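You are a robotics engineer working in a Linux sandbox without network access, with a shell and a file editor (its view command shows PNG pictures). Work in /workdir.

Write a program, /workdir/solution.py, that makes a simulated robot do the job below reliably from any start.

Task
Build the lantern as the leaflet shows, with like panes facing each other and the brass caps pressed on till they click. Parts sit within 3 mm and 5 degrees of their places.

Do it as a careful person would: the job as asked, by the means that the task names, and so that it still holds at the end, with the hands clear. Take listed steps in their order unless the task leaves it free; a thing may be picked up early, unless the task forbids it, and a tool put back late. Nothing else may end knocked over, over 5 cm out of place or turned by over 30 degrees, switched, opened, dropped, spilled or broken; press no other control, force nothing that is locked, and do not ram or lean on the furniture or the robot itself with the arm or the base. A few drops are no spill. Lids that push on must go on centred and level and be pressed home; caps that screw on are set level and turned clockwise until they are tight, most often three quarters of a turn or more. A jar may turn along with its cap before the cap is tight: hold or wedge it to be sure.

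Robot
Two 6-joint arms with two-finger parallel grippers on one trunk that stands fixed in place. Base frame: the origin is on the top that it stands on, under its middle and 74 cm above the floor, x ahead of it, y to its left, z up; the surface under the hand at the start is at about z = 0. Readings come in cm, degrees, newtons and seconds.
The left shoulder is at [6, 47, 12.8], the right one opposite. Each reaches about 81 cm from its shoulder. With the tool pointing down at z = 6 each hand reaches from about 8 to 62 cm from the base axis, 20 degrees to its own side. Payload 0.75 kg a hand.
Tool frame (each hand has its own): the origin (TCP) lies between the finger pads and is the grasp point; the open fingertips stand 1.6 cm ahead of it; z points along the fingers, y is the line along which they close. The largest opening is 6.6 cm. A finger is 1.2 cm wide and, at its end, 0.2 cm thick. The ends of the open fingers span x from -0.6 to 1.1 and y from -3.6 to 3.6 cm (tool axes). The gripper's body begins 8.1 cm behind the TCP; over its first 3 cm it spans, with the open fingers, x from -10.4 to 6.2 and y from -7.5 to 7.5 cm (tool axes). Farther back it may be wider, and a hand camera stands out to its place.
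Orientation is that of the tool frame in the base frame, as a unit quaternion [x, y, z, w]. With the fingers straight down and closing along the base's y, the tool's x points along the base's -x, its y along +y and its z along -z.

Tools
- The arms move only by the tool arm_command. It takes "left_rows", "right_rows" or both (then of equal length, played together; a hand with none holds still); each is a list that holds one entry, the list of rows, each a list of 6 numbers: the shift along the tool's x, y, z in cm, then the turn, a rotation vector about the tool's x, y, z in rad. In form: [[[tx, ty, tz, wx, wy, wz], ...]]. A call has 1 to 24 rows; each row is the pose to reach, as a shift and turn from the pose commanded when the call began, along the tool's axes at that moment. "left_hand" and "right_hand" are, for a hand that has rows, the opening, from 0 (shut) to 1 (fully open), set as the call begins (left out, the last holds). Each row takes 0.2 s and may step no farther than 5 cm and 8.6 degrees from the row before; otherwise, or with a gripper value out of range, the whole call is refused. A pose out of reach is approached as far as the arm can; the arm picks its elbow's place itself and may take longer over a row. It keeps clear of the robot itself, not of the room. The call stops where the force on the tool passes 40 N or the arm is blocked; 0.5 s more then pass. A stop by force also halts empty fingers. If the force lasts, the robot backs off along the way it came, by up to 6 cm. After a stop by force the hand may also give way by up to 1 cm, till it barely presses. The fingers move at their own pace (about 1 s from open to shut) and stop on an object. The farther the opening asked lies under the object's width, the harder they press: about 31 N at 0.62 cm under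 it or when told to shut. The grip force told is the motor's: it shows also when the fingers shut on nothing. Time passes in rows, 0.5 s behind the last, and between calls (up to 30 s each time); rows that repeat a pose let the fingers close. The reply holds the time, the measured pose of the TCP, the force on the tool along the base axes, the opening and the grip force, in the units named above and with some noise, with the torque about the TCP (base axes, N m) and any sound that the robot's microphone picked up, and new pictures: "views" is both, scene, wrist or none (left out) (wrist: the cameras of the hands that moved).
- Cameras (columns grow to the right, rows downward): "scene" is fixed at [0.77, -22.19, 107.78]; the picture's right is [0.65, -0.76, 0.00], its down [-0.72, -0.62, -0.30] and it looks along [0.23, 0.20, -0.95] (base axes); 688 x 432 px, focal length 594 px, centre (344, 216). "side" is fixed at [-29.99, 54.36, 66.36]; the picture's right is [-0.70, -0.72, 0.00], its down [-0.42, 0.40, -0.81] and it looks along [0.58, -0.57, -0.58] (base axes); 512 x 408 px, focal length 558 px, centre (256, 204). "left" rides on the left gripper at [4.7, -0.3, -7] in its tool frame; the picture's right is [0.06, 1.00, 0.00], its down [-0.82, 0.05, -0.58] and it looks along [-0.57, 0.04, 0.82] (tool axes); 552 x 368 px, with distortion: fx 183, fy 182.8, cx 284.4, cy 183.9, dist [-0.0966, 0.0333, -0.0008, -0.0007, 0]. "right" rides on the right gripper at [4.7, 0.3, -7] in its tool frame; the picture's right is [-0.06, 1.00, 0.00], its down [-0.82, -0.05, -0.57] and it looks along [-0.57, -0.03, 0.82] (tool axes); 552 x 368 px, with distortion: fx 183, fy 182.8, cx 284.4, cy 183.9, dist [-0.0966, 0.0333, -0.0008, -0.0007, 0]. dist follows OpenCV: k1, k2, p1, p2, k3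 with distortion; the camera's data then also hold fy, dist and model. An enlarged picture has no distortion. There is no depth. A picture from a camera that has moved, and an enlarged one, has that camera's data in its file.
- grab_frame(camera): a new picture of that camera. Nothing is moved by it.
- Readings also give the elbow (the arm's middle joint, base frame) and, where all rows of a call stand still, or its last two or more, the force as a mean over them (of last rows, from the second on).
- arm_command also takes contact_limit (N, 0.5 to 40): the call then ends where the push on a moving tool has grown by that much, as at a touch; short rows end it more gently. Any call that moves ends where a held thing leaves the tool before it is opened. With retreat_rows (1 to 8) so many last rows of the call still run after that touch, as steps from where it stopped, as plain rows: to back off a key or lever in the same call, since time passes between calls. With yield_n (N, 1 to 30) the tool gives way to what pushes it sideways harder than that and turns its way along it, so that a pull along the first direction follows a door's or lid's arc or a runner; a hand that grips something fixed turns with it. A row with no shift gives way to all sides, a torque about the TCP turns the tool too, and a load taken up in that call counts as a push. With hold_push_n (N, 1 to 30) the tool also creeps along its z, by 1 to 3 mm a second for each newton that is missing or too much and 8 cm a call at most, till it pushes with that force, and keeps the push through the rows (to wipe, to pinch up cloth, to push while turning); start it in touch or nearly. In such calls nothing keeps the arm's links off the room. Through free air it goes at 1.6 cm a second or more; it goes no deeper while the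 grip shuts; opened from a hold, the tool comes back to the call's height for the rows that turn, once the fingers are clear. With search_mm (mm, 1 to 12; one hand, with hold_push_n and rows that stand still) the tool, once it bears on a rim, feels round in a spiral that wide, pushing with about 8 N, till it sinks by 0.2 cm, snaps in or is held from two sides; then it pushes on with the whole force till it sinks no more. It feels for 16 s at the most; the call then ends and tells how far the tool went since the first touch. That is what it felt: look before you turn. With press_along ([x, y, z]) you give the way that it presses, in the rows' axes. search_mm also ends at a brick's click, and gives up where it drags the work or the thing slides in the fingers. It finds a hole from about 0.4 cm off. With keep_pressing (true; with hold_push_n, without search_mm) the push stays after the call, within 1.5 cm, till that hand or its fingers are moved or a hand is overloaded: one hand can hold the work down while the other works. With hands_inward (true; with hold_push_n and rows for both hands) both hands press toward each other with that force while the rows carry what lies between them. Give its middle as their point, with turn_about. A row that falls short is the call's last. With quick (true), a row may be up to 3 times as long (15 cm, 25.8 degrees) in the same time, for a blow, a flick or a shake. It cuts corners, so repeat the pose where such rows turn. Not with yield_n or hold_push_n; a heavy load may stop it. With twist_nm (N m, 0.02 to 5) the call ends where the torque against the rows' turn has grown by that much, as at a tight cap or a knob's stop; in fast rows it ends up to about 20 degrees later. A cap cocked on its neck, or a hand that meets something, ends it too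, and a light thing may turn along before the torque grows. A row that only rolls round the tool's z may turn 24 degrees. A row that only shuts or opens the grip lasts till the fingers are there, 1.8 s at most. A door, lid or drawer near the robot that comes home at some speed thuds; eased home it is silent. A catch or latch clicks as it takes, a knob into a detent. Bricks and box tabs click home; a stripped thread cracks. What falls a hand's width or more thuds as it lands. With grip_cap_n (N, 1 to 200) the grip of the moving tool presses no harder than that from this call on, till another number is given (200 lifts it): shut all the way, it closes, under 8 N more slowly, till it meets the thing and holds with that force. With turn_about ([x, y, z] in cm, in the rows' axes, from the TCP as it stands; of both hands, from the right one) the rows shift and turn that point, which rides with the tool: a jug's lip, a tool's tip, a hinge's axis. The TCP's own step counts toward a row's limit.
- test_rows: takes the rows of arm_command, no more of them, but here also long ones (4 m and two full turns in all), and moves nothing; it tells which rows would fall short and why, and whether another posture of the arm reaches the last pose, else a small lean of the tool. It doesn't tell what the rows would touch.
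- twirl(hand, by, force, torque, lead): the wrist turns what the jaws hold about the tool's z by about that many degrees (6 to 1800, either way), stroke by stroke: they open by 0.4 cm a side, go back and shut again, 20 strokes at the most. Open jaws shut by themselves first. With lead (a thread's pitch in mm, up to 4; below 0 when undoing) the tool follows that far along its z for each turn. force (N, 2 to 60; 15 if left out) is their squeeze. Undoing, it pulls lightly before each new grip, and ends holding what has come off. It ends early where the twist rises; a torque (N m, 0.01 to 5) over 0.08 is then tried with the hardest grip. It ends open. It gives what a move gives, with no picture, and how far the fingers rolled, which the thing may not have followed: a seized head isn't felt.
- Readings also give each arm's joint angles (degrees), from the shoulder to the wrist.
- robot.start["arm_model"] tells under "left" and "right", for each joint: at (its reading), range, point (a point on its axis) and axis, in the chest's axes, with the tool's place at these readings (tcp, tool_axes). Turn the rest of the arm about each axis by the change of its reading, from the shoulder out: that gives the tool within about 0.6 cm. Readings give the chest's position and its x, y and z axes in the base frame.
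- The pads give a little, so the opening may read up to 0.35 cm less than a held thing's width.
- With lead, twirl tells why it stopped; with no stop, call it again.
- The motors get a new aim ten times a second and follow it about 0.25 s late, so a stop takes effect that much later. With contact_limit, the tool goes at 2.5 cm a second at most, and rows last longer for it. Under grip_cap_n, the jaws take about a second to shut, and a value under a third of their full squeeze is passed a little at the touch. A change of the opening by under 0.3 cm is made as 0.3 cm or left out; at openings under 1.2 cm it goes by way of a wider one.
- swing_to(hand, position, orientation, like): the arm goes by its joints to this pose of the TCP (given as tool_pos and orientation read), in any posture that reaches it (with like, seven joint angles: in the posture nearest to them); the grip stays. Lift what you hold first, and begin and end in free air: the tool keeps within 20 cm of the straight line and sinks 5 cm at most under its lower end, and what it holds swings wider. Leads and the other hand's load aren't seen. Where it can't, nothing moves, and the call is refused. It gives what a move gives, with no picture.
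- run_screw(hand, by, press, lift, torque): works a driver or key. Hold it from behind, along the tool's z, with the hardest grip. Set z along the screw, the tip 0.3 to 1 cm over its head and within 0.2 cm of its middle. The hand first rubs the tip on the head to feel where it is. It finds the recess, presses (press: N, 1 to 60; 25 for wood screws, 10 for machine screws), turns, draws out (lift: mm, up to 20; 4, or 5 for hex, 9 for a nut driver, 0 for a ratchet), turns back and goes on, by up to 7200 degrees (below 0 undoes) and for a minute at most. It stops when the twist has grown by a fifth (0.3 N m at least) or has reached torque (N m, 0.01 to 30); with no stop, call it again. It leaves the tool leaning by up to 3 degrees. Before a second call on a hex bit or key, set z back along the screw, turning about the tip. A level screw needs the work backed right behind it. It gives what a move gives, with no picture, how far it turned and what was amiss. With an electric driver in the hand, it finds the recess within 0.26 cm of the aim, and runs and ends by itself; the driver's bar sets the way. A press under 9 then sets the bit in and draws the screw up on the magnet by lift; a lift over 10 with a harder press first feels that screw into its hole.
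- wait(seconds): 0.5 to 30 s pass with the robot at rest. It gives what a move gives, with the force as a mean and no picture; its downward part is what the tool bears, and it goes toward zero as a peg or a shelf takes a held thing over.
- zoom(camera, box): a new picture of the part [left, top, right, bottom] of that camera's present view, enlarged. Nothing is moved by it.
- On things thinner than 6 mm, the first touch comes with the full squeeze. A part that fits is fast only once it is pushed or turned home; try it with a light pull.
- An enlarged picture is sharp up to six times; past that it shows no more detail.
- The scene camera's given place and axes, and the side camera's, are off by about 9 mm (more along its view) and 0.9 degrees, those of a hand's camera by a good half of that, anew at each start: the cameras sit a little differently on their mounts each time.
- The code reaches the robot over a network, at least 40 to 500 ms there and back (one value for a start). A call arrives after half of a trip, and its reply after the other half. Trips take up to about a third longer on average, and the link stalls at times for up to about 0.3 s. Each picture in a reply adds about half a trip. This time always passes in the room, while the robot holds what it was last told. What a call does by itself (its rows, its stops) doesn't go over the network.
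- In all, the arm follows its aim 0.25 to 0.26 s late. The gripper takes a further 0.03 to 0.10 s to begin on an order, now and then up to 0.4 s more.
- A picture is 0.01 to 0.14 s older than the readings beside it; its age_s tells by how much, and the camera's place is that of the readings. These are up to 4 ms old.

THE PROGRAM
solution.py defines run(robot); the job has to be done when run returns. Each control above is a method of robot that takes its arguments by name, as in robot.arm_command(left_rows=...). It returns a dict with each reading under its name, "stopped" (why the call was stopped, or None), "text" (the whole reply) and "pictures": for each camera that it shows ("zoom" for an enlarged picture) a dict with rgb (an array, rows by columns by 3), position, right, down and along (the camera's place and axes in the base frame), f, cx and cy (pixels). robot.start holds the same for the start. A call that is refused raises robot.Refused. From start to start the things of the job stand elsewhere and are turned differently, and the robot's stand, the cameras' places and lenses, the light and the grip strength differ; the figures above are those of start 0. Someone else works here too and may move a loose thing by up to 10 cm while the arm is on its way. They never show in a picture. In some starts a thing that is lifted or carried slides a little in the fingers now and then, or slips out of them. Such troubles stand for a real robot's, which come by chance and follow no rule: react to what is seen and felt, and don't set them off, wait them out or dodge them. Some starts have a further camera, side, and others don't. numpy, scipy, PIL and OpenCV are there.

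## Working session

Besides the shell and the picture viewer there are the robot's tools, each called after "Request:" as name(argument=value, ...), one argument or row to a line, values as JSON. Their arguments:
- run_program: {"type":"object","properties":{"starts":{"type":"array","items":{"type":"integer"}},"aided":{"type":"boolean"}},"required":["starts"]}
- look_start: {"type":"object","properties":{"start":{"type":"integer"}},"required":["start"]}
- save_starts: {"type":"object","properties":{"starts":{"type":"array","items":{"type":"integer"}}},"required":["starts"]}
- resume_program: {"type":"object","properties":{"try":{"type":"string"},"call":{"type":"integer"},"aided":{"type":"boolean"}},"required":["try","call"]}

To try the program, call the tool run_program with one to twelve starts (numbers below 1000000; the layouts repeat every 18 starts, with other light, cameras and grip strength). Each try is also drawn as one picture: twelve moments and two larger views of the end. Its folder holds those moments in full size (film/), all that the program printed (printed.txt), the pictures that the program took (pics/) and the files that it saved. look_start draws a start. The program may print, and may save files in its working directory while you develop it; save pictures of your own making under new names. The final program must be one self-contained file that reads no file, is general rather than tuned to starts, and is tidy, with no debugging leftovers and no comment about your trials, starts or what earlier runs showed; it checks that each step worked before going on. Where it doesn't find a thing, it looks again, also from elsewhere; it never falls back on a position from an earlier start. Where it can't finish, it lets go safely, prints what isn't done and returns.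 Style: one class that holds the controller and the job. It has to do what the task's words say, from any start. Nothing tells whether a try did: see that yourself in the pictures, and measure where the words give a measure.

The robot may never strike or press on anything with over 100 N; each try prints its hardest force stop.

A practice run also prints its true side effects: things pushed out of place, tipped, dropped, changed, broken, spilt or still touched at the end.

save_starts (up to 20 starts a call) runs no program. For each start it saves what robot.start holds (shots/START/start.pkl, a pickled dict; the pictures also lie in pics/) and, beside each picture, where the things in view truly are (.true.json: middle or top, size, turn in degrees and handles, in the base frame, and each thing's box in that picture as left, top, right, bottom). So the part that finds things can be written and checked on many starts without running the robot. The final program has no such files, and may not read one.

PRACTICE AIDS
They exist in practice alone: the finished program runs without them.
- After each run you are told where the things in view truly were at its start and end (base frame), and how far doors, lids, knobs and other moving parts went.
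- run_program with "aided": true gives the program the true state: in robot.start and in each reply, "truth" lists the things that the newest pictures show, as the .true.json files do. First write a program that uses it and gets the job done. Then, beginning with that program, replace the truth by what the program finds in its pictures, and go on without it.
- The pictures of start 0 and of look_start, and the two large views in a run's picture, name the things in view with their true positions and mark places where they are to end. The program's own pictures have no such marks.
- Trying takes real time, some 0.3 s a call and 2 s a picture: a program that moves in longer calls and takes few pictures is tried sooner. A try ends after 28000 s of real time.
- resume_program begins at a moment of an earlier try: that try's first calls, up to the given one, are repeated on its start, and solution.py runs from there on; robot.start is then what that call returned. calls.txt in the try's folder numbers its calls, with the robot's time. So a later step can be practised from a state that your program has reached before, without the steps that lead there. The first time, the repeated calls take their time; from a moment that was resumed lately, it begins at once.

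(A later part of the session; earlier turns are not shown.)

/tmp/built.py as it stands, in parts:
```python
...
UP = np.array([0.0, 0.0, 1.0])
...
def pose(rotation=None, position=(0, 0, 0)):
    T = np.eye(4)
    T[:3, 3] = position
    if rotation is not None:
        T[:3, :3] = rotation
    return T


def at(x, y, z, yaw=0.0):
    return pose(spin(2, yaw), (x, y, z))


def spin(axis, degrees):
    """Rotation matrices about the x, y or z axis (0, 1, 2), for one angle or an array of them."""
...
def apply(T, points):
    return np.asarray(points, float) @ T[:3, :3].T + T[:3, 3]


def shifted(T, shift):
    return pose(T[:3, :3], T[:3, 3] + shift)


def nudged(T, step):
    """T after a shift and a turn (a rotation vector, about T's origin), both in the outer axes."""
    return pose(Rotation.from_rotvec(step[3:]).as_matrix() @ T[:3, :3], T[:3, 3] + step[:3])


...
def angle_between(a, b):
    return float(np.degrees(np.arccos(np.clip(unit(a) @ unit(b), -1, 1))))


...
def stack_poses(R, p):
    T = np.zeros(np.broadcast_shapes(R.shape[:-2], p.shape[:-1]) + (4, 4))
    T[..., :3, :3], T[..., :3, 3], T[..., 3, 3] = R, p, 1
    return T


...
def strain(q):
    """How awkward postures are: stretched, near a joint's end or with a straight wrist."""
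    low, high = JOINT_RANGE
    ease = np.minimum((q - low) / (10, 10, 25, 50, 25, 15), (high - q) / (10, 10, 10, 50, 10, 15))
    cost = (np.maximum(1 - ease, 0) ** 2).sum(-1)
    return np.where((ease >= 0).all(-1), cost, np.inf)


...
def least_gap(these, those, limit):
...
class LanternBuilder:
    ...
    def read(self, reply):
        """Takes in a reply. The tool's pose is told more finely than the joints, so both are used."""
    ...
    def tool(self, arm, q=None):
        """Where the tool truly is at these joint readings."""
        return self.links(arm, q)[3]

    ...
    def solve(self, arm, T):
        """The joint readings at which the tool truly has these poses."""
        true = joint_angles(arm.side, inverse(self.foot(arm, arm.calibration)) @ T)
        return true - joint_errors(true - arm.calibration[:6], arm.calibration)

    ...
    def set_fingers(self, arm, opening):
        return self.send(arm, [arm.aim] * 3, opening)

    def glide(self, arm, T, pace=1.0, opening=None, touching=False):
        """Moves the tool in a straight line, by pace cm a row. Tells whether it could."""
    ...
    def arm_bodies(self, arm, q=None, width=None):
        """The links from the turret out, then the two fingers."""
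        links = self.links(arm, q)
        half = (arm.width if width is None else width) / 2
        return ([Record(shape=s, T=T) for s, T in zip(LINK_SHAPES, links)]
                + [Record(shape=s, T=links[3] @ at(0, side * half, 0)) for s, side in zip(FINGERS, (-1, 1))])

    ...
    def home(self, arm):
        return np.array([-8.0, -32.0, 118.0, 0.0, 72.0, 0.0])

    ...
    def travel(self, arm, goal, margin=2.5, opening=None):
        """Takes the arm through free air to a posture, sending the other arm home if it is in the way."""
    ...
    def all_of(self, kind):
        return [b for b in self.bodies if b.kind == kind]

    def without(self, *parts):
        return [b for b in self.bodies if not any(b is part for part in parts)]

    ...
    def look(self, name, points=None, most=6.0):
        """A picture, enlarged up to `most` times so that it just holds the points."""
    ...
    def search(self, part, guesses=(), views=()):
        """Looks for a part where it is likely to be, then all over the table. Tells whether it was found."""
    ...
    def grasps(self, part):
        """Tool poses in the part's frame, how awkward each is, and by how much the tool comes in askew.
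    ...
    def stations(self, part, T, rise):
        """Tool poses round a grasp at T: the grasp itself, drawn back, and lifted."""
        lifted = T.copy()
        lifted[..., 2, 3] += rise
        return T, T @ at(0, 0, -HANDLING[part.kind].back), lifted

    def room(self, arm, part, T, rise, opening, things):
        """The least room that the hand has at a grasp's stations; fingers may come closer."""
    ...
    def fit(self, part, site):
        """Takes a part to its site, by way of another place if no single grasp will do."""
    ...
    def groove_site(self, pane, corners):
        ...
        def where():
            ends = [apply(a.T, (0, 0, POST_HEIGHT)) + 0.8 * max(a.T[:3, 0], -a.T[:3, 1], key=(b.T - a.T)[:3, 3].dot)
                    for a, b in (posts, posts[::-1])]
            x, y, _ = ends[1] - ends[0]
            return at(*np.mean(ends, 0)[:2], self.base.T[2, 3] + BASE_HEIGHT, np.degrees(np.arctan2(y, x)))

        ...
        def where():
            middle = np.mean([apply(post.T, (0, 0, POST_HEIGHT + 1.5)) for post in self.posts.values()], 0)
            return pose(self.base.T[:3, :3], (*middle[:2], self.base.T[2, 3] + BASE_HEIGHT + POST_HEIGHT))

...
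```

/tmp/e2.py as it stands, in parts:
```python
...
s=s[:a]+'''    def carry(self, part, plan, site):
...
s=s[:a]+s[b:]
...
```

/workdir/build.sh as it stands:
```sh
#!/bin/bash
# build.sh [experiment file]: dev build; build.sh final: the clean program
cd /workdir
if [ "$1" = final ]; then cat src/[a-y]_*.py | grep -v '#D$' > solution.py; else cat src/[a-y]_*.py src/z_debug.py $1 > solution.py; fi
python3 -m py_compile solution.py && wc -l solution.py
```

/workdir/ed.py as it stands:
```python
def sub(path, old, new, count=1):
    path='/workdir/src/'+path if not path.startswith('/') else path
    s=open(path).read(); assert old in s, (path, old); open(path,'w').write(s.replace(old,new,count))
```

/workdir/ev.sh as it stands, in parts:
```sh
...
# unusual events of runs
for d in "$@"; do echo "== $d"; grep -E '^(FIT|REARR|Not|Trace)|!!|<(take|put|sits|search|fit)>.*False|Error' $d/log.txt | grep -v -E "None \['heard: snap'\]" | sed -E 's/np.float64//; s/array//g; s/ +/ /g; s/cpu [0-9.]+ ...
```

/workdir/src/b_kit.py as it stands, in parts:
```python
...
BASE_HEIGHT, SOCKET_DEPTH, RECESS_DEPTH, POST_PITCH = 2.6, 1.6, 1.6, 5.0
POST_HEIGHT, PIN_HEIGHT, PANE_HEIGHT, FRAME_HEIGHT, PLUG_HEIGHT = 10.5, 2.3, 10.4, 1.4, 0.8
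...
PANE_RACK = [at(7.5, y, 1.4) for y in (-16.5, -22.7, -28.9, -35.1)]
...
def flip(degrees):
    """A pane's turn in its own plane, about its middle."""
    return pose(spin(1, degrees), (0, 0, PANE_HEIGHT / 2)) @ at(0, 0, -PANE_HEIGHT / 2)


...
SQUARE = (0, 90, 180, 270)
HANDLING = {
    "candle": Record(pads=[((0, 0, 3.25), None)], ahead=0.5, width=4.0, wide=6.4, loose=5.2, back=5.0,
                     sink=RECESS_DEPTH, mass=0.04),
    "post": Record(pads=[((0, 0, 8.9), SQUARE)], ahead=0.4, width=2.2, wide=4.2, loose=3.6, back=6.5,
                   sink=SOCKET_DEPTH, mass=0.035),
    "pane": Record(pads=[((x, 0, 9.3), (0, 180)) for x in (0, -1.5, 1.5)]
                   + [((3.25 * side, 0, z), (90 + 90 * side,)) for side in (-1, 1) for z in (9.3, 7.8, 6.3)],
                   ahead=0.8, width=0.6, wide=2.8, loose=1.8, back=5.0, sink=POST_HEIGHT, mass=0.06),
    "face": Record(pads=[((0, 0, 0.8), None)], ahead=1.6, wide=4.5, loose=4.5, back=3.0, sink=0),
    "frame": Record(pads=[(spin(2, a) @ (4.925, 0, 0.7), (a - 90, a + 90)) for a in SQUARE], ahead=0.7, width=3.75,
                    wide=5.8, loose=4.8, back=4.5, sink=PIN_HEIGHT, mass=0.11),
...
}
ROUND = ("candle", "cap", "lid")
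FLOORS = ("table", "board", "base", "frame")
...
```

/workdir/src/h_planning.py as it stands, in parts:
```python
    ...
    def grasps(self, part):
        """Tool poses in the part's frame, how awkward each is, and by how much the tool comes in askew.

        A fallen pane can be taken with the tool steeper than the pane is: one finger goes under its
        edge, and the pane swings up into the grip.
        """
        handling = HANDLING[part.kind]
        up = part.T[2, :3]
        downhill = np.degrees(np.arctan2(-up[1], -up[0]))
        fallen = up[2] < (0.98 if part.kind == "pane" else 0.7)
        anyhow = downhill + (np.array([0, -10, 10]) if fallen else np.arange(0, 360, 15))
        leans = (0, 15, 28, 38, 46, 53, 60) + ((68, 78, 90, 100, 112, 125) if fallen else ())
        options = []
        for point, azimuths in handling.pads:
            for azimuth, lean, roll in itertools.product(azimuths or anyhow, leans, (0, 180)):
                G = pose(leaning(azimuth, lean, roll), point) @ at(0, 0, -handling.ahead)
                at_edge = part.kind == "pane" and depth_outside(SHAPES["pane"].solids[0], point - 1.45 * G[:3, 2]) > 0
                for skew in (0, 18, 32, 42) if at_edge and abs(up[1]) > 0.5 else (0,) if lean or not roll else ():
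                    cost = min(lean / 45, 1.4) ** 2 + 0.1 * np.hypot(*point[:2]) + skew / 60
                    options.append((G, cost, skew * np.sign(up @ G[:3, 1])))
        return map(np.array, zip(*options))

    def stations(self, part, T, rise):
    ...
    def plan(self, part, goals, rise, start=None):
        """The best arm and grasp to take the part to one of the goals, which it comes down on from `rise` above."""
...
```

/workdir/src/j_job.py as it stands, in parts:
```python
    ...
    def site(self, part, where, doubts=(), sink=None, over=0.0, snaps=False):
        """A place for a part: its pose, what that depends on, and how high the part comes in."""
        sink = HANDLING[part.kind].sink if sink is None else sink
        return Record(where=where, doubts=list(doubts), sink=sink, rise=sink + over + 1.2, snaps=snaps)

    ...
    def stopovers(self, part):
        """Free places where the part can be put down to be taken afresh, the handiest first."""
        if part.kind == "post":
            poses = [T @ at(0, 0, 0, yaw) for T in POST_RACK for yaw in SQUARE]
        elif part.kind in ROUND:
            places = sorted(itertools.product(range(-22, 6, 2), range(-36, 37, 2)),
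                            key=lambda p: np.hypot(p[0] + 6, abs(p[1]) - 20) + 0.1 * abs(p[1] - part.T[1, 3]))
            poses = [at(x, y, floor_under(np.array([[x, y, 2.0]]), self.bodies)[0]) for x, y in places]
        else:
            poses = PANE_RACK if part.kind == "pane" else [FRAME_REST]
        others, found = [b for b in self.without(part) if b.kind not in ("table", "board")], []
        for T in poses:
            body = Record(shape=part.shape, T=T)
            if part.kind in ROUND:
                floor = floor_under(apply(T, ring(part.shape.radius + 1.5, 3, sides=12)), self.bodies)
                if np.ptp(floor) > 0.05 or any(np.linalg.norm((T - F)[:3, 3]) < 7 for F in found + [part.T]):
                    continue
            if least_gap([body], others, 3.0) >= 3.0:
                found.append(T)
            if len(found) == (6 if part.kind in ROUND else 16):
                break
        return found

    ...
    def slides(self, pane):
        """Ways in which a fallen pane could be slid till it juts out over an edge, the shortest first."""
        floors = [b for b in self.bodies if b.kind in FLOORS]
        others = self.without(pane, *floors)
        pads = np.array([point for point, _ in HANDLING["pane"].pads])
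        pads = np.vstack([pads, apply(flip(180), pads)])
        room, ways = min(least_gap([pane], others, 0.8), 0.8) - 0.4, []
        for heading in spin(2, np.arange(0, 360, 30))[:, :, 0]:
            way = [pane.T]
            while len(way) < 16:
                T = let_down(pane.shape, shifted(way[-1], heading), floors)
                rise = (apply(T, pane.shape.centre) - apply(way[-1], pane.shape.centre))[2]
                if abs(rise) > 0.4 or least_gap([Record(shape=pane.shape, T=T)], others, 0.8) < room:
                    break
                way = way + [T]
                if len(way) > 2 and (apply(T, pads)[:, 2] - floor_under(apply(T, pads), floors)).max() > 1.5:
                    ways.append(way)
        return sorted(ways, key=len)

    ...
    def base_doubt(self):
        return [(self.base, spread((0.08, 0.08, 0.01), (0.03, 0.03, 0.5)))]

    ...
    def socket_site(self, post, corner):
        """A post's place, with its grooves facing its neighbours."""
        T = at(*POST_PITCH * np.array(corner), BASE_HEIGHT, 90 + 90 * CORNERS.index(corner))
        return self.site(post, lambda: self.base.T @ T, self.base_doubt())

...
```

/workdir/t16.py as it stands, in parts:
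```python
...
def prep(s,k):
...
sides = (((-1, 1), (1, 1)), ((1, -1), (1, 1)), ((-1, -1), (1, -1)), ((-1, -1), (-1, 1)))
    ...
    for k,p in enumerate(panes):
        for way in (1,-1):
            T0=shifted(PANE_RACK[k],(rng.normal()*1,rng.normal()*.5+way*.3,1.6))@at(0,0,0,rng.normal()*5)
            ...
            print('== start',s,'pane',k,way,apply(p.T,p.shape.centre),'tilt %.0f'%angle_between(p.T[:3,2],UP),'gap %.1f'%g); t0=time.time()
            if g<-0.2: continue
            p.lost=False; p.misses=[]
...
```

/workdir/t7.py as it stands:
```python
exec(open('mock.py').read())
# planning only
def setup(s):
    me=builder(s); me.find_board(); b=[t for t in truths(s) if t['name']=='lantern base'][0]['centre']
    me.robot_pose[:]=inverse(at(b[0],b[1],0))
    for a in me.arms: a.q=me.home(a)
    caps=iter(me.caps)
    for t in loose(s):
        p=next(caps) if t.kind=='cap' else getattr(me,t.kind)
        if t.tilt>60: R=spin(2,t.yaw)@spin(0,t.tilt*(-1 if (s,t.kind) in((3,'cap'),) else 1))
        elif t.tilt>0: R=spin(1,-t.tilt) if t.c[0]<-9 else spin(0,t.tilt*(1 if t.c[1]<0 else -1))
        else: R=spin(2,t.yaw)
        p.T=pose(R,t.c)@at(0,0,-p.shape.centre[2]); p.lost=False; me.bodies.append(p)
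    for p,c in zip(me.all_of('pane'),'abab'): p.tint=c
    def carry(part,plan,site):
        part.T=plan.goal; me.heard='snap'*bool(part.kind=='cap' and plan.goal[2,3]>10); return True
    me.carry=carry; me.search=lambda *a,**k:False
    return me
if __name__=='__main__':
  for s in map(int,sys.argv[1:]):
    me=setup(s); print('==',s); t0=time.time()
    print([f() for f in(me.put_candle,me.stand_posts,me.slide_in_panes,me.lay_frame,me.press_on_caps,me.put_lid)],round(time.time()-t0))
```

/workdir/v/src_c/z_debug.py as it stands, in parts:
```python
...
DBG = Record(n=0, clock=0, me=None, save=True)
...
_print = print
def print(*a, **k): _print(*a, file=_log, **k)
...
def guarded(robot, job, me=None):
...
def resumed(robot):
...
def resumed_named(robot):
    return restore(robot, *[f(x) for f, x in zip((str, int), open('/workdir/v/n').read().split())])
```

```bash
cd /workdir; cat > /tmp/e.py <<'E'
from ed import sub
sub('j_job.py','''            if least_gap([body], others, 3.0) >= 3.0:
''','''            if least_gap([body], others, 3.0) >= (3.0 if part.kind in ROUND else 0.5):
''')
sub('b_kit.py','for z in (9.3, 7.8, 6.3)]','for z in (9.3, 8, 6.7, 5.4)]')
E
python3 /tmp/e.py; sed -i 's/^            if g<-0.2: continue/            if g<-0.25: continue/' t16.py; (timeout 560 python3 t16.py 0 | grep -v ^FIT | sed 's/np.float64//g' | cut -c1-130 > /tmp/a.txt & timeout 560 python3 t16.py 2 | grep -v ^FIT | sed 's/np.float64//g'| cut -c1-130 > /tmp/b.txt; wait); cat /tmp/a.txt /tmp/b.txt
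```

```text
== start 0 pane 0 1 [  7.7  -10.59   3.95] tilt 84 gap -0.6
== start 0 pane 0 -1 [  6.31 -19.18   7.36] tilt 33 gap 0.0
REARRANGE pane [  6.2  -16.35   3.  ] [  7.5 -16.5   1.4] [0. 0. 1.] right 2.25 [ 0.8  0.  -0.6]
    carry right cost 2.25 pad [-3.25  0.    5.4 ] dir [ 0.8  0.  -0.6] skew -18 -> [  7.5 -16.5   1.4]
    carry right cost 1.02 pad [0.  0.  9.3] dir [ 0.62  0.   -0.79] skew 0 -> [0.  5.  4.2]
    True 5 s
== start 0 pane 1 1 [  6.8  -16.91   3.3 ] tilt 90 gap 1.1
    False 125 s
== start 0 pane 1 -1 [  7.92 -25.58   7.5 ] tilt 30 gap 0.0
    False 3 s
== start 0 pane 2 1 [  6.98 -23.49   3.3 ] tilt 90 gap 1.6
DRAG [  6.98 -23.49   3.3 ] [  4.48 -27.82   3.3 ] right [(3.1), (2.99), (3.11), (4.3)]
REARRANGE pane [  4.26 -33.01   3.3 ] [  7.5 -16.5   1.4] [0. 0. 1.] right 1.72 [-0.26  0.   -0.97]
    carry right cost 1.72 pad [3.25 0.   9.3 ] dir [-0.26  0.   -0.97] skew 32 -> [  7.5 -16.5   1.4]
    carry right cost 0.00 pad [0.  0.  9.3] dir [ 0.  0. -1.] skew 0 -> [ 0.  -5.   4.2]
    True 42 s
== start 0 pane 2 -1 [  8.03 -31.86   7.46] tilt 31 gap -0.0
REARRANGE pane [  8.1  -29.18   3.  ] [  7.5 -16.5   1.4] [0. 0. 1.] right 2.46 [ 0.8  0.  -0.6]
    carry right cost 2.46 pad [-3.25  0.    5.4 ] dir [ 0.8  0.  -0.6] skew -42 -> [  7.5 -16.5   1.4]
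    carry right cost 0.00 pad [0.  0.  9.3] dir [ 0.  0. -1.] skew 0 -> [ 0.  -5.   4.2]
    True 6 s
== start 0 pane 3 1 [  6.71 -29.73   3.3 ] tilt 90 gap 2.0
DRAG [  6.71 -29.73   3.3 ] [  3.71 -29.73   3.3 ] right [(2.68), (2.63), (2.63), (4.69)]
REARRANGE pane [  3.72 -34.93   3.3 ] [  7.5 -16.5   1.4] [0. 0. 1.] right 1.55 [-0.26  0.   -0.97]
    carry right cost 1.55 pad [3.25 0.   9.3 ] dir [-0.26  0.   -0.97] skew 32 -> [  7.5 -16.5   1.4]
    carry right cost 0.11 pad [0.  0.  9.3] dir [ 0.26  0.   -0.97] skew 0 -> [-5.   0.   4.2]
    True 48 s
== start 0 pane 3 -1 [  7.68 -39.93   2.2 ] tilt 110 gap -0.2
DRAG [  7.68 -39.93   2.2 ] [  7.68 -36.93   3.3 ] right [(1.98), (2.14), (1.95), (4.42)]
    carry right cost 0.77 pad [0.  0.  9.3] dir [-0.26  0.   -0.97] skew -32 -> [-5.   0.   4.2]
    True 83 s
== start 2 pane 0 1 [  7.7  -10.59   3.95] tilt 84 gap -0.6
== start 2 pane 0 -1 [  6.31 -19.18   7.36] tilt 33 gap 0.0
REARRANGE pane [  6.2  -16.35   3.  ] [  7.5 -16.5   1.4] [0. 0. 1.] right 2.38 [ 0.8  0.  -0.6]
    carry right cost 2.38 pad [-3.25  0.    5.4 ] dir [ 0.8  0.  -0.6] skew -18 -> [  7.5 -16.5   1.4]
    carry right cost 0.45 pad [0.  0.  9.3] dir [ 0.47  0.   -0.88] skew 0 -> [0.  5.  4.2]
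    True 4 s
== start 2 pane 1 1 [  6.8  -16.91   3.3 ] tilt 90 gap 0.2
DRAG [  6.8  -16.91   3.3 ] [  4.3  -21.24   3.3 ] right [(4.19), (4.18), (6.22), (4.26)]
REARRANGE pane [  4.46 -26.44   3.3 ] [  7.5 -16.5   1.4] [0. 0. 1.] right 2.91 [ 0.8  0.  -0.6]
    carry right cost 2.91 pad [-3.25  0.    5.4 ] dir [ 0.8  0.  -0.6] skew 42 -> [  7.5 -16.5   1.4]
    carry right cost 0.14 pad [0.  0.  9.3] dir [ 0.26  0.   -0.97] skew 0 -> [5.  0.  4.2]
    True 63 s
== start 2 pane 1 -1 [  7.92 -25.58   7.5 ] tilt 30 gap 0.0
    False 3 s
== start 2 pane 2 1 [  6.98 -23.49   3.3 ] tilt 90 gap 2.0
DRAG [  6.98 -23.49   3.3 ] [  4.38 -24.99   3.3 ] right [(3.96), (3.46), (3.35), (5.8)]
REARRANGE pane [  4.17 -30.18   3.3 ] [  7.5 -16.5   1.4] [0. 0. 1.] right 2.28 [-0.47  0.   -0.88]
    carry right cost 2.28 pad [3.25 0.   9.3 ] dir [-0.47  0.   -0.88] skew 42 -> [  7.5 -16.5   1.4]
    carry right cost 0.00 pad [0.  0.  9.3] dir [ 0.  0. -1.] skew 0 -> [ 0.  -5.   4.2]
    True 43 s
== start 2 pane 2 -1 [  8.03 -31.86   7.46] tilt 31 gap -0.0
REARRANGE pane [  8.1  -29.18   3.  ] [  7.5 -16.5   1.4] [0. 0. 1.] right 2.51 [ 0.8  0.  -0.6]
    carry right cost 2.51 pad [-3.25  0.    5.4 ] dir [ 0.8  0.  -0.6] skew -42 -> [  7.5 -16.5   1.4]
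    carry right cost 0.00 pad [0.  0.  9.3] dir [ 0.  0. -1.] skew 0 -> [ 0.  -5.   4.2]
    True 6 s
== start 2 pane 3 1 [  6.71 -29.73   3.3 ] tilt 90 gap 2.0
DRAG [  6.71 -29.73   3.3 ] [  3.71 -29.73   3.3 ] right [(2.63), (2.63), (2.63), (3.41)]
REARRANGE pane [  3.72 -34.93   3.3 ] [  7.5 -16.5   1.4] [0. 0. 1.] right 1.55 [-0.26  0.   -0.97]
    carry right cost 1.55 pad [3.25 0.   9.3 ] dir [-0.26  0.   -0.97] skew 32 -> [  7.5 -16.5   1.4]
    carry right cost 0.00 pad [0.  0.  9.3] dir [ 0.  0. -1.] skew 0 -> [-5.   0.   4.2]
    True 47 s
== start 2 pane 3 -1 [  7.68 -39.93   2.2 ] tilt 110 gap 2.0
DRAG [  7.68 -39.93   2.2 ] [  7.68 -37.93   2.95] right [(2.14), (1.98), (2.14), (5.35)]
    carry right cost 0.93 pad [0.  0.  9.3] dir [ 0.  0. -1.] skew -42 -> [-5.   0.   4.2]
    True 58 s
```

```bash
cd /workdir; cat > t17.py <<'E'
exec(open('t16.py').read().split("if __name__=='__main__':\n  rng")[0])
me=prep(2,0); panes=me.all_of('pane'); floors=[b for b in me.bodies if b.kind in FLOORS]
panes[0].T=me.groove_site(panes[0],sides[0]).where()
p=panes[1]; T0=shifted(PANE_RACK[1],(.3,-.3,1.6))
for a in range(0,90):
    p.T=T0@pose(spin(0,a))
    if least_gap([p],[panes[2]],1)<0.05: break
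G,c,ang=me.grasps(p); skews = stack_poses(spin(0, ang), 1.2 * UP) @ at(0, 0, -1.2); arm=me.arms[1]; L=[]
for g,a,S in zip(G,ang,skews):
    T=p.T@g@S; st=max(strain(me.solve(arm,x)) for x in me.stations(p,T,3.5))
    if st<9:
        parts=me.arm_bodies(arm,me.solve(arm,T),2.8)
        who=sorted((round(least_gap(parts[k:k+n],[b],2),1),nm,b.kind) for k,n,nm in((2,1,'fore'),(3,1,'hand'),(4,2,'fing')) for b in me.without(p))[:2]
        r=me.room(arm,p,T,3.5,2.8,me.without(p))
        if who[0][0]>-0.15: L.append((r,str((apply(g,(0,0,.8)),g[:3,2],g[1,1],a,'strain %.1f room %.2f'%(st,r),who))))
for r,l in sorted(L)[::-1][:14]: print(l)
E
python3 t17.py | sed 's/np.float64//g; s/array//g'
```

```text
(([-3.25,  0.  ,  5.4 ]), ([1., 0., 0.]), (1.0), (42.0), 'strain 1.0 room 1.79', [((1.1), 'fing', 'pane'), (2, 'fing', 'base')])
(([-3.25,  0.  ,  5.4 ]), ([ 0.93,  0.  , -0.37]), (-1.0), (-42.0), 'strain 0.0 room 1.77', [((1.1), 'fing', 'pane'), (2, 'fing', 'base')])
(([-3.25,  0.  ,  5.4 ]), ([ 0.93,  0.  , -0.37]), (1.0), (42.0), 'strain 0.0 room 1.74', [((1.1), 'fing', 'pane'), (2, 'fing', 'base')])
(([-3.25,  0.  ,  5.4 ]), ([ 0.98,  0.  , -0.21]), (1.0), (42.0), 'strain 0.0 room 1.69', [((1.1), 'fing', 'pane'), (2, 'fing', 'base')])
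(([-3.25,  0.  ,  5.4 ]), ([ 0.87,  0.  , -0.5 ]), (-1.0), (-42.0), 'strain 0.0 room 1.62', [((0.9), 'fing', 'pane'), (2, 'fing', 'base')])
(([-3.25,  0.  ,  5.4 ]), ([ 0.87,  0.  , -0.5 ]), (1.0), (42.0), 'strain 0.0 room 1.62', [((0.9), 'fing', 'pane'), (2, 'fing', 'base')])
(([-3.25,  0.  ,  5.4 ]), ([ 0.8,  0. , -0.6]), (1.0), (42.0), 'strain 0.0 room 1.55', [((0.8), 'fing', 'pane'), (2, 'fing', 'base')])
(([-3.25,  0.  ,  5.4 ]), ([ 0.8,  0. , -0.6]), (-1.0), (-42.0), 'strain 0.0 room 1.55', [((0.8), 'fing', 'pane'), (2, 'fing', 'base')])
(([-3.25,  0.  ,  5.4 ]), ([ 0.98,  0.  , -0.21]), (1.0), (32.0), 'strain 0.6 room 1.53', [((0.9), 'fing', 'pane'), (2, 'fing', 'base')])
(([-3.25,  0.  ,  5.4 ]), ([ 0.93,  0.  , -0.37]), (1.0), (32.0), 'strain 0.0 room 1.45', [((0.8), 'fing', 'pane'), (2, 'fing', 'base')])
(([-3.25,  0.  ,  5.4 ]), ([ 0.93,  0.  , -0.37]), (-1.0), (-32.0), 'strain 0.0 room 1.45', [((0.8), 'fing', 'pane'), (2, 'fing', 'base')])
(([-3.25,  0.  ,  5.4 ]), ([ 0.87,  0.  , -0.5 ]), (-1.0), (-32.0), 'strain 0.0 room 1.41', [((0.7), 'fing', 'pane'), (2, 'fing', 'base')])
(([-3.25,  0.  ,  5.4 ]), ([ 0.8,  0. , -0.6]), (-1.0), (-32.0), 'strain 0.0 room 1.27', [((0.6), 'fing', 'pane'), (2, 'fing', 'base')])
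(([-3.25,  0.  ,  6.7 ]), ([ 0.98,  0.  , -0.21]), (1.0), (42.0), 'strain 0.0 room 1.25', [((0.5), 'fing', 'pane'), (2, 'fing', 'base')])
```

```bash
cd /workdir; cat > /tmp/e.py <<'E'
from ed import sub
sub('h_planning.py','''                for skew in (0, 18, 32, 42) if at_edge and abs(up[1]) > 0.5 else (0,) if lean or not roll else ():
                    cost = min(lean / 45, 1.4) ** 2 + 0.1 * np.hypot(*point[:2]) + skew / 60
                    options.append((G, cost, skew * np.sign(up @ G[:3, 1])))
''','''                cost = min(lean / 45, 1.4) ** 2 + 0.1 * np.hypot(*point[:2])
                options += [(G, cost + skew / 50, skew * np.sign(up @ G[:3, 1])) for skew in (0, 18, 32, 42)
                            if skew <= 50 * abs(up[1]) * at_edge and (lean or not roll)]
''')
E
python3 /tmp/e.py; sed -i 's/for way in (1,-1):/for way in eval(os.environ.get("W","(1,-1)")):/' t16.py; (W="(-1,)" timeout 560 python3 t16.py 0 | grep -v ^FIT | sed 's/np.float64//g' | cut -c1-130 > /tmp/a.txt & W="(-1,)" timeout 560 python3 t16.py 14 | grep -v ^FIT | sed 's/np.float64//g'| cut -c1-130 > /tmp/b.txt; wait); cat /tmp/a.txt /tmp/b.txt; grep STATE runs/036_start216/log.txt | tr '\n' ' '
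```

```text
== start 0 pane 0 -1 [  7.93 -19.22   7.36] tilt 33 gap -0.0
REARRANGE pane [  7.85 -16.39   3.  ] [  7.5 -16.5   1.4] [0. 0. 1.] right 4.79 [ 0.93  0.   -0.37]
    carry right cost 4.79 pad [-3.25  0.    5.4 ] dir [ 0.93  0.   -0.37] skew 18 -> [  7.5 -16.5   1.4]
    carry right cost 1.02 pad [0.  0.  9.3] dir [ 0.62  0.   -0.79] skew 0 -> [0.  5.  4.2]
    True 3 s
== start 0 pane 1 -1 [  6.31 -25.38   7.36] tilt 33 gap 0.0
REARRANGE pane [  6.2  -22.55   3.  ] [  7.5 -16.5   1.4] [0. 0. 1.] right 2.32 [ 0.8  0.  -0.6]
    carry right cost 2.32 pad [-3.25  0.    5.4 ] dir [ 0.8  0.  -0.6] skew -18 -> [  7.5 -16.5   1.4]
    carry right cost 0.20 pad [0.  0.  9.3] dir [ 0.26  0.   -0.97] skew 0 -> [5.  0.  4.2]
    True 2 s
== start 0 pane 2 -1 [  7.05 -31.66   7.41] tilt 32 gap 0.0
REARRANGE pane [  6.96 -28.91   3.  ] [  7.5 -16.5   1.4] [0. 0. 1.] right 2.76 [ 0.8  0.  -0.6]
    carry right cost 2.76 pad [-3.25  0.    5.4 ] dir [ 0.8  0.  -0.6] skew -18 -> [  7.5 -16.5   1.4]
    carry right cost 0.00 pad [0.  0.  9.3] dir [ 0.  0. -1.] skew 0 -> [ 0.  -5.   4.2]
    True 3 s
== start 0 pane 3 -1 [  8.04 -40.58   2.08] tilt 110 gap -0.5
== start 14 pane 0 -1 [  7.93 -19.22   7.36] tilt 33 gap -0.0
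REARRANGE pane [  7.85 -16.39   3.  ] [  7.5 -16.5   1.4] [0. 0. 1.] right 4.08 [ 0.93  0.   -0.37]
    carry right cost 4.08 pad [-3.25  0.    5.4 ] dir [ 0.93  0.   -0.37] skew 18 -> [  7.5 -16.5   1.4]
    carry right cost 2.11 pad [0.  0.  9.3] dir [ 0.72  0.   -0.69] skew 0 -> [0.  5.  4.2]
    True 3 s
== start 14 pane 1 -1 [  6.31 -25.38   7.36] tilt 33 gap 0.0
REARRANGE pane [  6.2  -22.55   3.  ] [  7.5 -16.5   1.4] [0. 0. 1.] right 2.66 [ 0.8  0.  -0.6]
    carry right cost 2.66 pad [-3.25  0.    5.4 ] dir [ 0.8  0.  -0.6] skew -18 -> [  7.5 -16.5   1.4]
    carry right cost 0.92 pad [0.  0.  9.3] dir [ 0.62  0.   -0.79] skew 0 -> [5.  0.  4.2]
    True 2 s
== start 14 pane 2 -1 [  7.05 -31.66   7.41] tilt 32 gap 0.0
REARRANGE pane [  6.96 -28.91   3.  ] [  7.5 -16.5   1.4] [0. 0. 1.] right 3.49 [ 0.8  0.  -0.6]
    carry right cost 3.49 pad [-3.25  0.    5.4 ] dir [ 0.8  0.  -0.6] skew -18 -> [  7.5 -16.5   1.4]
    carry right cost 0.22 pad [0.  0.  9.3] dir [ 0.26  0.   -0.97] skew 0 -> [ 0.  -5.   4.2]
    True 2 s
== start 14 pane 3 -1 [  8.04 -40.58   2.08] tilt 110 gap -0.3
STATE 64 t=181 STATE 131 t=336 STATE 166 t=398 STATE 209 t=476 STATE 238 t=526 STATE 268 t=579 STATE 299 t=642 STATE 412 t=977 
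```

```bash
cd /workdir; cat > x11.py <<'E'
CFG = eval(open('/workdir/v/cfg').read())
SIDES = (((-1, 1), (1, 1)), ((1, -1), (1, 1)), ((-1, -1), (1, -1)), ((-1, -1), (-1, 1)))
def inject(me, drops):
    put = me.put
    def dropping(arm, goal, site):
        if drops and np.linalg.norm(goal[:2, 3]) < 9:
            step = np.array(drops.pop(0), float); step[3:] = np.radians(step[3:]); part = arm.held
            me.glide(arm, nudged(me.tool(arm), step)); print('INJECT', part.T[:3, 3])
            me.set_fingers(arm, 5.0); arm.held, part.lost = None, True
            me.glide(arm, shifted(me.tool(arm), 3 * UP))
            return False
        return put(arm, goal, site)
    me.put = dropping
def job(me):
    inject(me, CFG.get('drops', []))
    if CFG['what'] == 'pane':
        for _ in range(CFG.get('n', 1)):
            rest = sorted((p for p in me.all_of('pane') if not p.placed), key=lambda p: -p.T[1, 3])
            _print(me.fit(rest[0], me.groove_site(rest[0], SIDES[4 - len(rest)])))
    else: _print(getattr(me, CFG['what'])())
    for a in me.arms: me.travel(a, me.home(a))
    me.look('scene'); _print([(t['centre'], t['yaw'], t['tilt']) for t in DBG.truth or [] if CFG.get('show', 'pane') in t['name']])
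def run(robot): guarded(robot, job, resumed(robot) or resumed_named(robot))
E
echo "dict(what='pane')" > v/cfg; ./build.sh x11.py
```

```text
2147 solution.py
```

Request:
resume_program(
  try="036_start216",
  call=299,
  aided=true,
)

```text
start 216: the program ran to its end; ended at 711 s after 35 calls; force stops 0; side effects: none; picture: runs/037_start216/film.png
truly, at the start (base frame, cm): battery candle middle [31.7, 11.2, 4.4], turned 170.0 degrees; grooved post middle [37.0, 33.0, 8.8], turned -90.0 degrees; grooved post middle [37.0, 26.5, 8.8], turned -90.0 degrees; grooved post middle [37.0, 20.0, 8.8], turned -90.0 degrees; grooved post middle [37.0, 13.5, 8.8], turned -90.0 degrees; orange resin pane middle [36.0, -19.5, 6.6], turned 0.0 degrees; teal resin pane middle [36.0, -25.7, 6.6], turned 0.0 degrees; orange resin pane middle [36.0, -31.9, 6.6], turned 0.0 degrees; teal resin pane middle [36.0, -38.1, 6.6], turned 0.0 degrees; lantern top frame middle [23.0, 25.0, 3.0], turned -90.0 degrees; lantern lid middle [26.1, -19.9, 3.5], turned -175.0 degrees; brass cap middle [22.2, -40.4, 2.4], turned -150.0 degrees; brass cap middle [41.3, -44.7, 1.0], turned 62.0 degrees; brass cap middle [39.1, 6.7, 2.4], turned 16.0 degrees; brass cap middle [40.9, -2.8, 2.4], turned 50.0 degrees; lantern base middle [28.5, -3.0, 2.9], turned -90.0 degrees
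truly, at the end (base frame, cm): battery candle middle [28.5, -3.1, 5.5], turned -5.0 degrees; grooved post middle [23.5, 2.0, 9.8], turned -91.0 degrees; grooved post middle [33.5, 2.0, 9.8], turned -180.0 degrees; grooved post middle [33.5, -8.0, 9.8], turned 90.0 degrees; grooved post middle [23.5, -8.0, 9.8], turned 0.0 degrees; orange resin pane middle [28.5, 2.0, 9.4], turned 1.0 degrees; teal resin pane middle [33.5, -2.9, 9.4], turned 90.0 degrees; orange resin pane middle [36.0, -31.9, 6.6], turned 0.0 degrees; teal resin pane middle [36.0, -38.1, 6.6], turned 0.0 degrees; lantern top frame middle [23.0, 25.0, 3.0], turned -90.0 degrees; lantern lid middle [26.1, -19.9, 3.5], turned -175.0 degrees; brass cap middle [22.2, -40.4, 2.4], turned -150.0 degrees; brass cap middle [41.3, -44.7, 1.0], turned 62.0 degrees; brass cap middle [39.1, 6.7, 2.4], turned 16.0 degrees; brass cap middle [10.5, -20.8, 1.0], turned -134.0 degrees; red t-shirt middle [56.8, 37.7, 3.1], its own corners (two of the hem, then the upper outer ends) [[64.5, 38.4, 0.1], [57.3, 37.4, 0.1], [51.7, 47.8, 0.1], [62.2, 30.2, 0.1]], the middle of its top edge [48.3, 40.1, 0.5], 20% lying open
True
[([28.5, 2.0, 9.4], 1.0, 0), ([33.5, -2.9, 9.4], 90.0, 0), ([36.0, -31.9, 6.6], 0.0, 0), ([36.0, -38.1, 6.6], 0.0, 0)]
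[] snaps 0 cpu 9
```

```bash
cd /workdir; cut -c1-170 runs/037_start216/log.txt | grep -v settle | head -50
```

```text
RESUMED 036_start216 299
STATE 299 t=0
FIT pane [  7.5 -22.7   1.4] ('right', np.float64(0.22), array([ 0.26,  0.  , -0.97]), array([-0.97,  0.  , -0.26]))
  <travel> t=0..647 cpu 0.1 -> True
  [1] t=647 right 0.60/730 d0.09 | pane 0.66/73 [-0.    0.02 -0.    0.05 -0.03  0.02]
      truth pane [  7.5 -22.7   6.6] yaw 0.0 tilt 0 | est [  7.5  -22.68   6.6 ] yaw 0.0 tilt 0.1
   inspect pane 0.66 0.76
   shut 0.51
  <take> t=0..654 cpu 0.6 -> True
  <travel> t=656..664 cpu 0.3 -> True
  <post_hand> t=664..668 cpu 0.6 -> True
  [2] t=668 left 0.57/1023 d0.14 right 0.60/984 d0.06 scene 0.66/879 d0.30 | pane 0.54/424 [ 0.19 -0.45 -0.44 -3.44 -0.44 -0.43] base 0.67/94 [-0.01 -0.01 -0.    0.   -0.
      truth pane [ 5.  -0.2 21. ] yaw 90.0 tilt 3 | est [ 5.1   0.05 22.5 ] yaw 89.9 tilt 3.2
  [3] t=674 left 0.57/1050 d0.13 right 0.60/982 d0.09 scene 0.67/913 d0.26 side 0.66/542 d0.55 | pane 0.49/488 [ 0.   -0.08 -0.02 -0.45  0.14 -0.07] base 0.66/114 [ 0.   
      truth pane [ 5.  -0.2 19.1] yaw 90.0 tilt 0 | est [ 5.12 -0.08 20.54] yaw 89.8 tilt 0.6
  [4] t=674 left 0.59/1020 d0.13 right 0.64/1036 d0.13 scene 0.70/886 d0.30 side 0.69/538 d0.53 | pane 0.67/501 [ 0.02 -0.09 -1.53  0.45 -0.34 -0.18] base 0.69/115 [ 0.  
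      truth pane [ 5.  -0.2 19.1] yaw 90.0 tilt 0 | est [ 5.09 -0.17 19.03] yaw 89.7 tilt 0.4
   entered [-0.03 -0.12 -1.03] [11.9 17.4  8.2]
  [5] t=692 left 0.62/1035 d0.13 right 0.63/854 d0.08 | pane 0.74/64 [-0.05  0.08  0.08  0.28  0.09  0.27] base 0.56/118 [-0.02  0.    0.    0.    0.   -0.2 ] post 0.65/2
      truth pane [5.1 0.1 9.4] yaw 90.0 tilt 1 | est [5.19 0.06 9.39] yaw 90.2 tilt 0.5
   down [ 0.04  0.12 -0.02] [ 5.7  6.4 12.1]
  <put> t=656..692 cpu 6.8 -> True
  [6] t=699 left 0.60/1199 d0.13 right 0.62/1026 d0.12 | pane 0.71/82 [-0.05 -0.   -0.06  0.16 -0.2   0.19] base 0.59/160 [ 0.01 -0.   -0.    0.    0.    0.  ] post 0.59/
      truth pane [5.  0.1 9.4] yaw 90.0 tilt 0 | est [ 5.08 -0.03  9.36] yaw 90.2 tilt 0.3
   sits pane 0.71 [ 0.05 -0.   -0.06  0.16 -0.2  -0.04]
  <sits> t=699..699 cpu 0.9 -> True
  <fit> t=0..699 cpu 8.4 -> True
  <travel> t=699..705 cpu 0.1 -> True
  <travel> t=705..710 cpu 0.2 -> True
STATE 334 t=710
```

```bash
cd /workdir; cat > t18.py <<'E'
import re,glob,numpy as np
for f in sorted(glob.glob('runs/0*/log.txt')):
    L=open(f).read().split('\n'); held=False; out=[]
    for a,b in zip(L,L[1:]):
        if '<take>' in a and 'True' in a: held=True; first=True
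        if '<put>' in a: held=False
        if 'left the tool' in a: out.append('DROP'+a[4:12])
        m=re.search(r't=(\d+).*?\| (\w+) [\d.]+/\d+ \[([^\]]*)\]',a); n=re.search(r'truth (\w+) \[([^\]]*)\].*tilt (\d+) \| est \[([^\]]*)\]',b)
        if held and m and n and first:
            first=False
            o=np.array(m[3].split(),float)[:3]; t=np.array(n[2].split(),float); e=np.array(n[4].split(),float); s=t-(e-o)
            if np.linalg.norm(s)>0.65 and np.linalg.norm(s)<5: out.append('%s t%s %s tilt%s'%(m[2],m[1],s.round(1),n[3]))
    if out: print(f[5:-8],out)
E
python3 t18.py
```

```text
010_start0 ['pane t508 [ 0.2 -0.4 -0.7] tilt2']
010_start2 ['post t370 [ 0.2  0.1 -0.9] tilt1']
015_start17 ['DROP t=1134 ']
018_start116 ['lid t1202 [-0.4  0.1 -1.1] tilt4']
018_start117 ['DROP t=973 s']
018_start119 ['DROP t=890 s']
029_start119 ['DROP t=854 s']
036_start209 ['post t373 [-0.  -0.6 -0.9] tilt3', 'post t466 [-0.1 -0.  -0.7] tilt1']
036_start211 ['pane t575 [-0.3  0.  -0.6] tilt2']
036_start215 ['pane t867 [ 0.   0.  -1.5] tilt0']
036_start216 ['DROP t=660 s']
036_start217 ['DROP t=888 s']
036_start218 ['pane t564 [-0.3  0.  -0.6] tilt2']
036_start220 ['DROP t=715 s']
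037_start216 ['pane t668 [ 0.1 -0.7 -1.9] tilt3']
```

```bash
cd /workdir; cat > /tmp/e.py <<'E'
from ed import sub
sub('b_kit.py','''    "post": Record(pads=[((0, 0, 8.9), SQUARE)], ahead=0.4, width=2.2, wide=4.2, loose=3.6, back=6.5,
                   sink=SOCKET_DEPTH, mass=0.035),
    "pane": Record(pads=[((x, 0, 9.3), (0, 180)) for x in (0, -1.5, 1.5)]
                   + [((3.25 * side, 0, z), (90 + 90 * side,)) for side in (-1, 1) for z in (9.3, 8, 6.7, 5.4)],
                   ahead=0.8, width=0.6, wide=2.8, loose=1.8, back=5.0, sink=POST_HEIGHT, mass=0.06),
''','''    "post": Record(pads=[((0, 0, z), SQUARE) for z in (7.7, 8.9)], ahead=0.4, width=2.2, wide=4.2, loose=3.6,
                   back=7.5, sink=SOCKET_DEPTH, mass=0.035),
    "pane": Record(pads=[((x, 0, z), (0, 180)) for x in (0, -1.2, 1.2, -2.2, 2.2) for z in (7.3, 8.3, 9.3)]
                   + [((3.25 * side, 0, z), (90 + 90 * side,)) for side in (-1, 1) for z in (9.3, 8, 6.7, 5.4)],
                   ahead=0.8, width=0.6, wide=2.8, loose=1.8, back=6.0, sink=POST_HEIGHT, mass=0.06),
''')
sub('h_planning.py','''+ 0.1 * np.hypot(*point[:2])
''','''+ 0.1 * np.hypot(*point[:2]) + 0.5 * max(point[2] - FIRM_HOLD, 0)
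''')
sub('b_kit.py','''ROUND = (''','''FIRM_HOLD = 7.5  # A tall part that is held higher up than this has little length to slide in the fingers.
ROUND = (''')
sub('j_job.py','''        return self.site(post, lambda: self.base.T @ T, self.base_doubt())''','''        return self.site(post, lambda: self.base.T @ T, self.base_doubt(), over=0.8)''')
sub('b_kit.py','''(a - 90, a + 90)) for a in SQUARE], ahead=0.7,''','''(a - 90, a + 90)) for a in SQUARE], ahead=0.4,''')
sub('j_job.py','''        pads = np.array([point for point, _ in HANDLING["pane"].pads])
        pads = np.vstack([pads, apply(flip(180), pads)])
''','''        pads = np.array(list(itertools.product((-3.25, 3.25), (0,), (1.1, 5.2, 9.3))))
''')
E
python3 /tmp/e.py
cat > t19.py <<'E'
exec(open('t7.py').read().split("if __name__")[0])
for s in map(int,sys.argv[1:]):
    me=setup(s); out=[]
    def carry(part,plan,site):
        if part.kind in('post','pane','frame'): out.append('%s %s c%.1f pad%s lean%.0f'%(part.kind,plan.arm.name[0],plan.cost,apply(plan.grasp,(0,0,HANDLING[part.kind].ahead))[::2].round(1),angle_between(plan.grasp[:3,2],-UP)))
        part.T=plan.goal; return True
    me.carry=carry; o=sys.stdout; sys.stdout=open('/dev/null','w'); t0=time.time()
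    r=[f() for f in(me.put_candle,me.stand_posts,me.slide_in_panes,me.lay_frame)]; sys.stdout=o
    print('==',s,all(r),round(time.time()-t0)); print('  '+' | '.join(out[:4])); print('  '+' | '.join(out[4:]))
E
(python3 t19.py 0 2 7 > /tmp/a.txt & python3 t19.py 11 14 16 > /tmp/b.txt; wait); cat /tmp/a.txt /tmp/b.txt
```

```text
== 0 True 63
  post l c1.4 pad[0.  8.9] lean28 | post l c0.2 pad[0.  7.7] lean15 | post l c0.2 pad[0.  7.7] lean15 | post l c0.1 pad[0.  7.7] lean0
  pane r c1.3 pad[0.  7.3] lean28 | pane r c0.2 pad[0.  7.3] lean15 | pane r c0.0 pad[0.  7.3] lean0 | pane r c0.0 pad[0.  7.3] lean0 | frame l c0.9 pad[-0.   0.7] lean0
== 2 True 16
  post l c0.1 pad[0.  7.7] lean0 | post l c1.2 pad[0.  7.7] lean46 | post r c2.4 pad[0.  7.7] lean60 | post l c0.5 pad[0.  7.7] lean28
  post l c0.2 pad[0.  7.7] lean15 | pane r c0.4 pad[0.  7.3] lean15 | pane r c0.2 pad[0.  7.3] lean15 | pane r c0.0 pad[0.  7.3] lean0 | pane r c0.0 pad[0.  7.3] lean0 | frame l c1.5 pad[-0.   0.7] lean28
== 7 True 11
  post l c0.1 pad[0.  7.7] lean0 | post l c0.8 pad[0.  7.7] lean38 | post l c0.6 pad[0.  7.7] lean28 | post l c0.2 pad[0.  7.7] lean15
  post l c0.2 pad[0.  7.7] lean15 | pane r c0.2 pad[0.  7.3] lean15 | pane r c0.0 pad[0.  7.3] lean0 | pane r c0.0 pad[0.  7.3] lean0 | pane r c0.0 pad[0.  7.3] lean0 | frame l c1.3 pad[4.9 0.7] lean15
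== 11 True 18
  post l c2.2 pad[0.  8.9] lean28 | post l c0.4 pad[0.  7.7] lean15 | post l c0.2 pad[0.  7.7] lean15 | post l c0.1 pad[0.  7.7] lean0
  pane r c2.1 pad[0.  8.3] lean38 | pane r c0.9 pad[0.  7.3] lean15 | pane r c0.0 pad[0.  7.3] lean0 | pane r c0.2 pad[0.  7.3] lean15 | frame l c1.2 pad[0.  0.7] lean15
== 14 True 13
  post l c0.1 pad[0.  7.7] lean0 | post l c1.1 pad[0.  7.7] lean46 | post l c1.3 pad[0.  7.7] lean46 | post l c0.5 pad[0.  7.7] lean28
  post l c0.2 pad[0.  7.7] lean15 | pane r c2.6 pad[0.  8.3] lean46 | pane r c1.4 pad[0.  7.3] lean28 | pane r c0.2 pad[0.  7.3] lean15 | pane r c0.2 pad[0.  7.3] lean15 | frame l c1.3 pad[4.9 0.7] lean15
== 16 True 31
  post l c0.1 pad[0.  7.7] lean0 | post l c1.1 pad[0.  7.7] lean46 | post l c1.3 pad[0.  7.7] lean46 | post l c0.5 pad[0.  7.7] lean28
  post l c0.2 pad[0.  7.7] lean15 | pane r c2.6 pad[0.  8.3] lean46 | pane r c1.4 pad[0.  7.3] lean28 | pane r c0.2 pad[0.  7.3] lean15 | pane r c0.2 pad[0.  7.3] lean15 | frame l c1.3 pad[4.9 0.7] lean15
```

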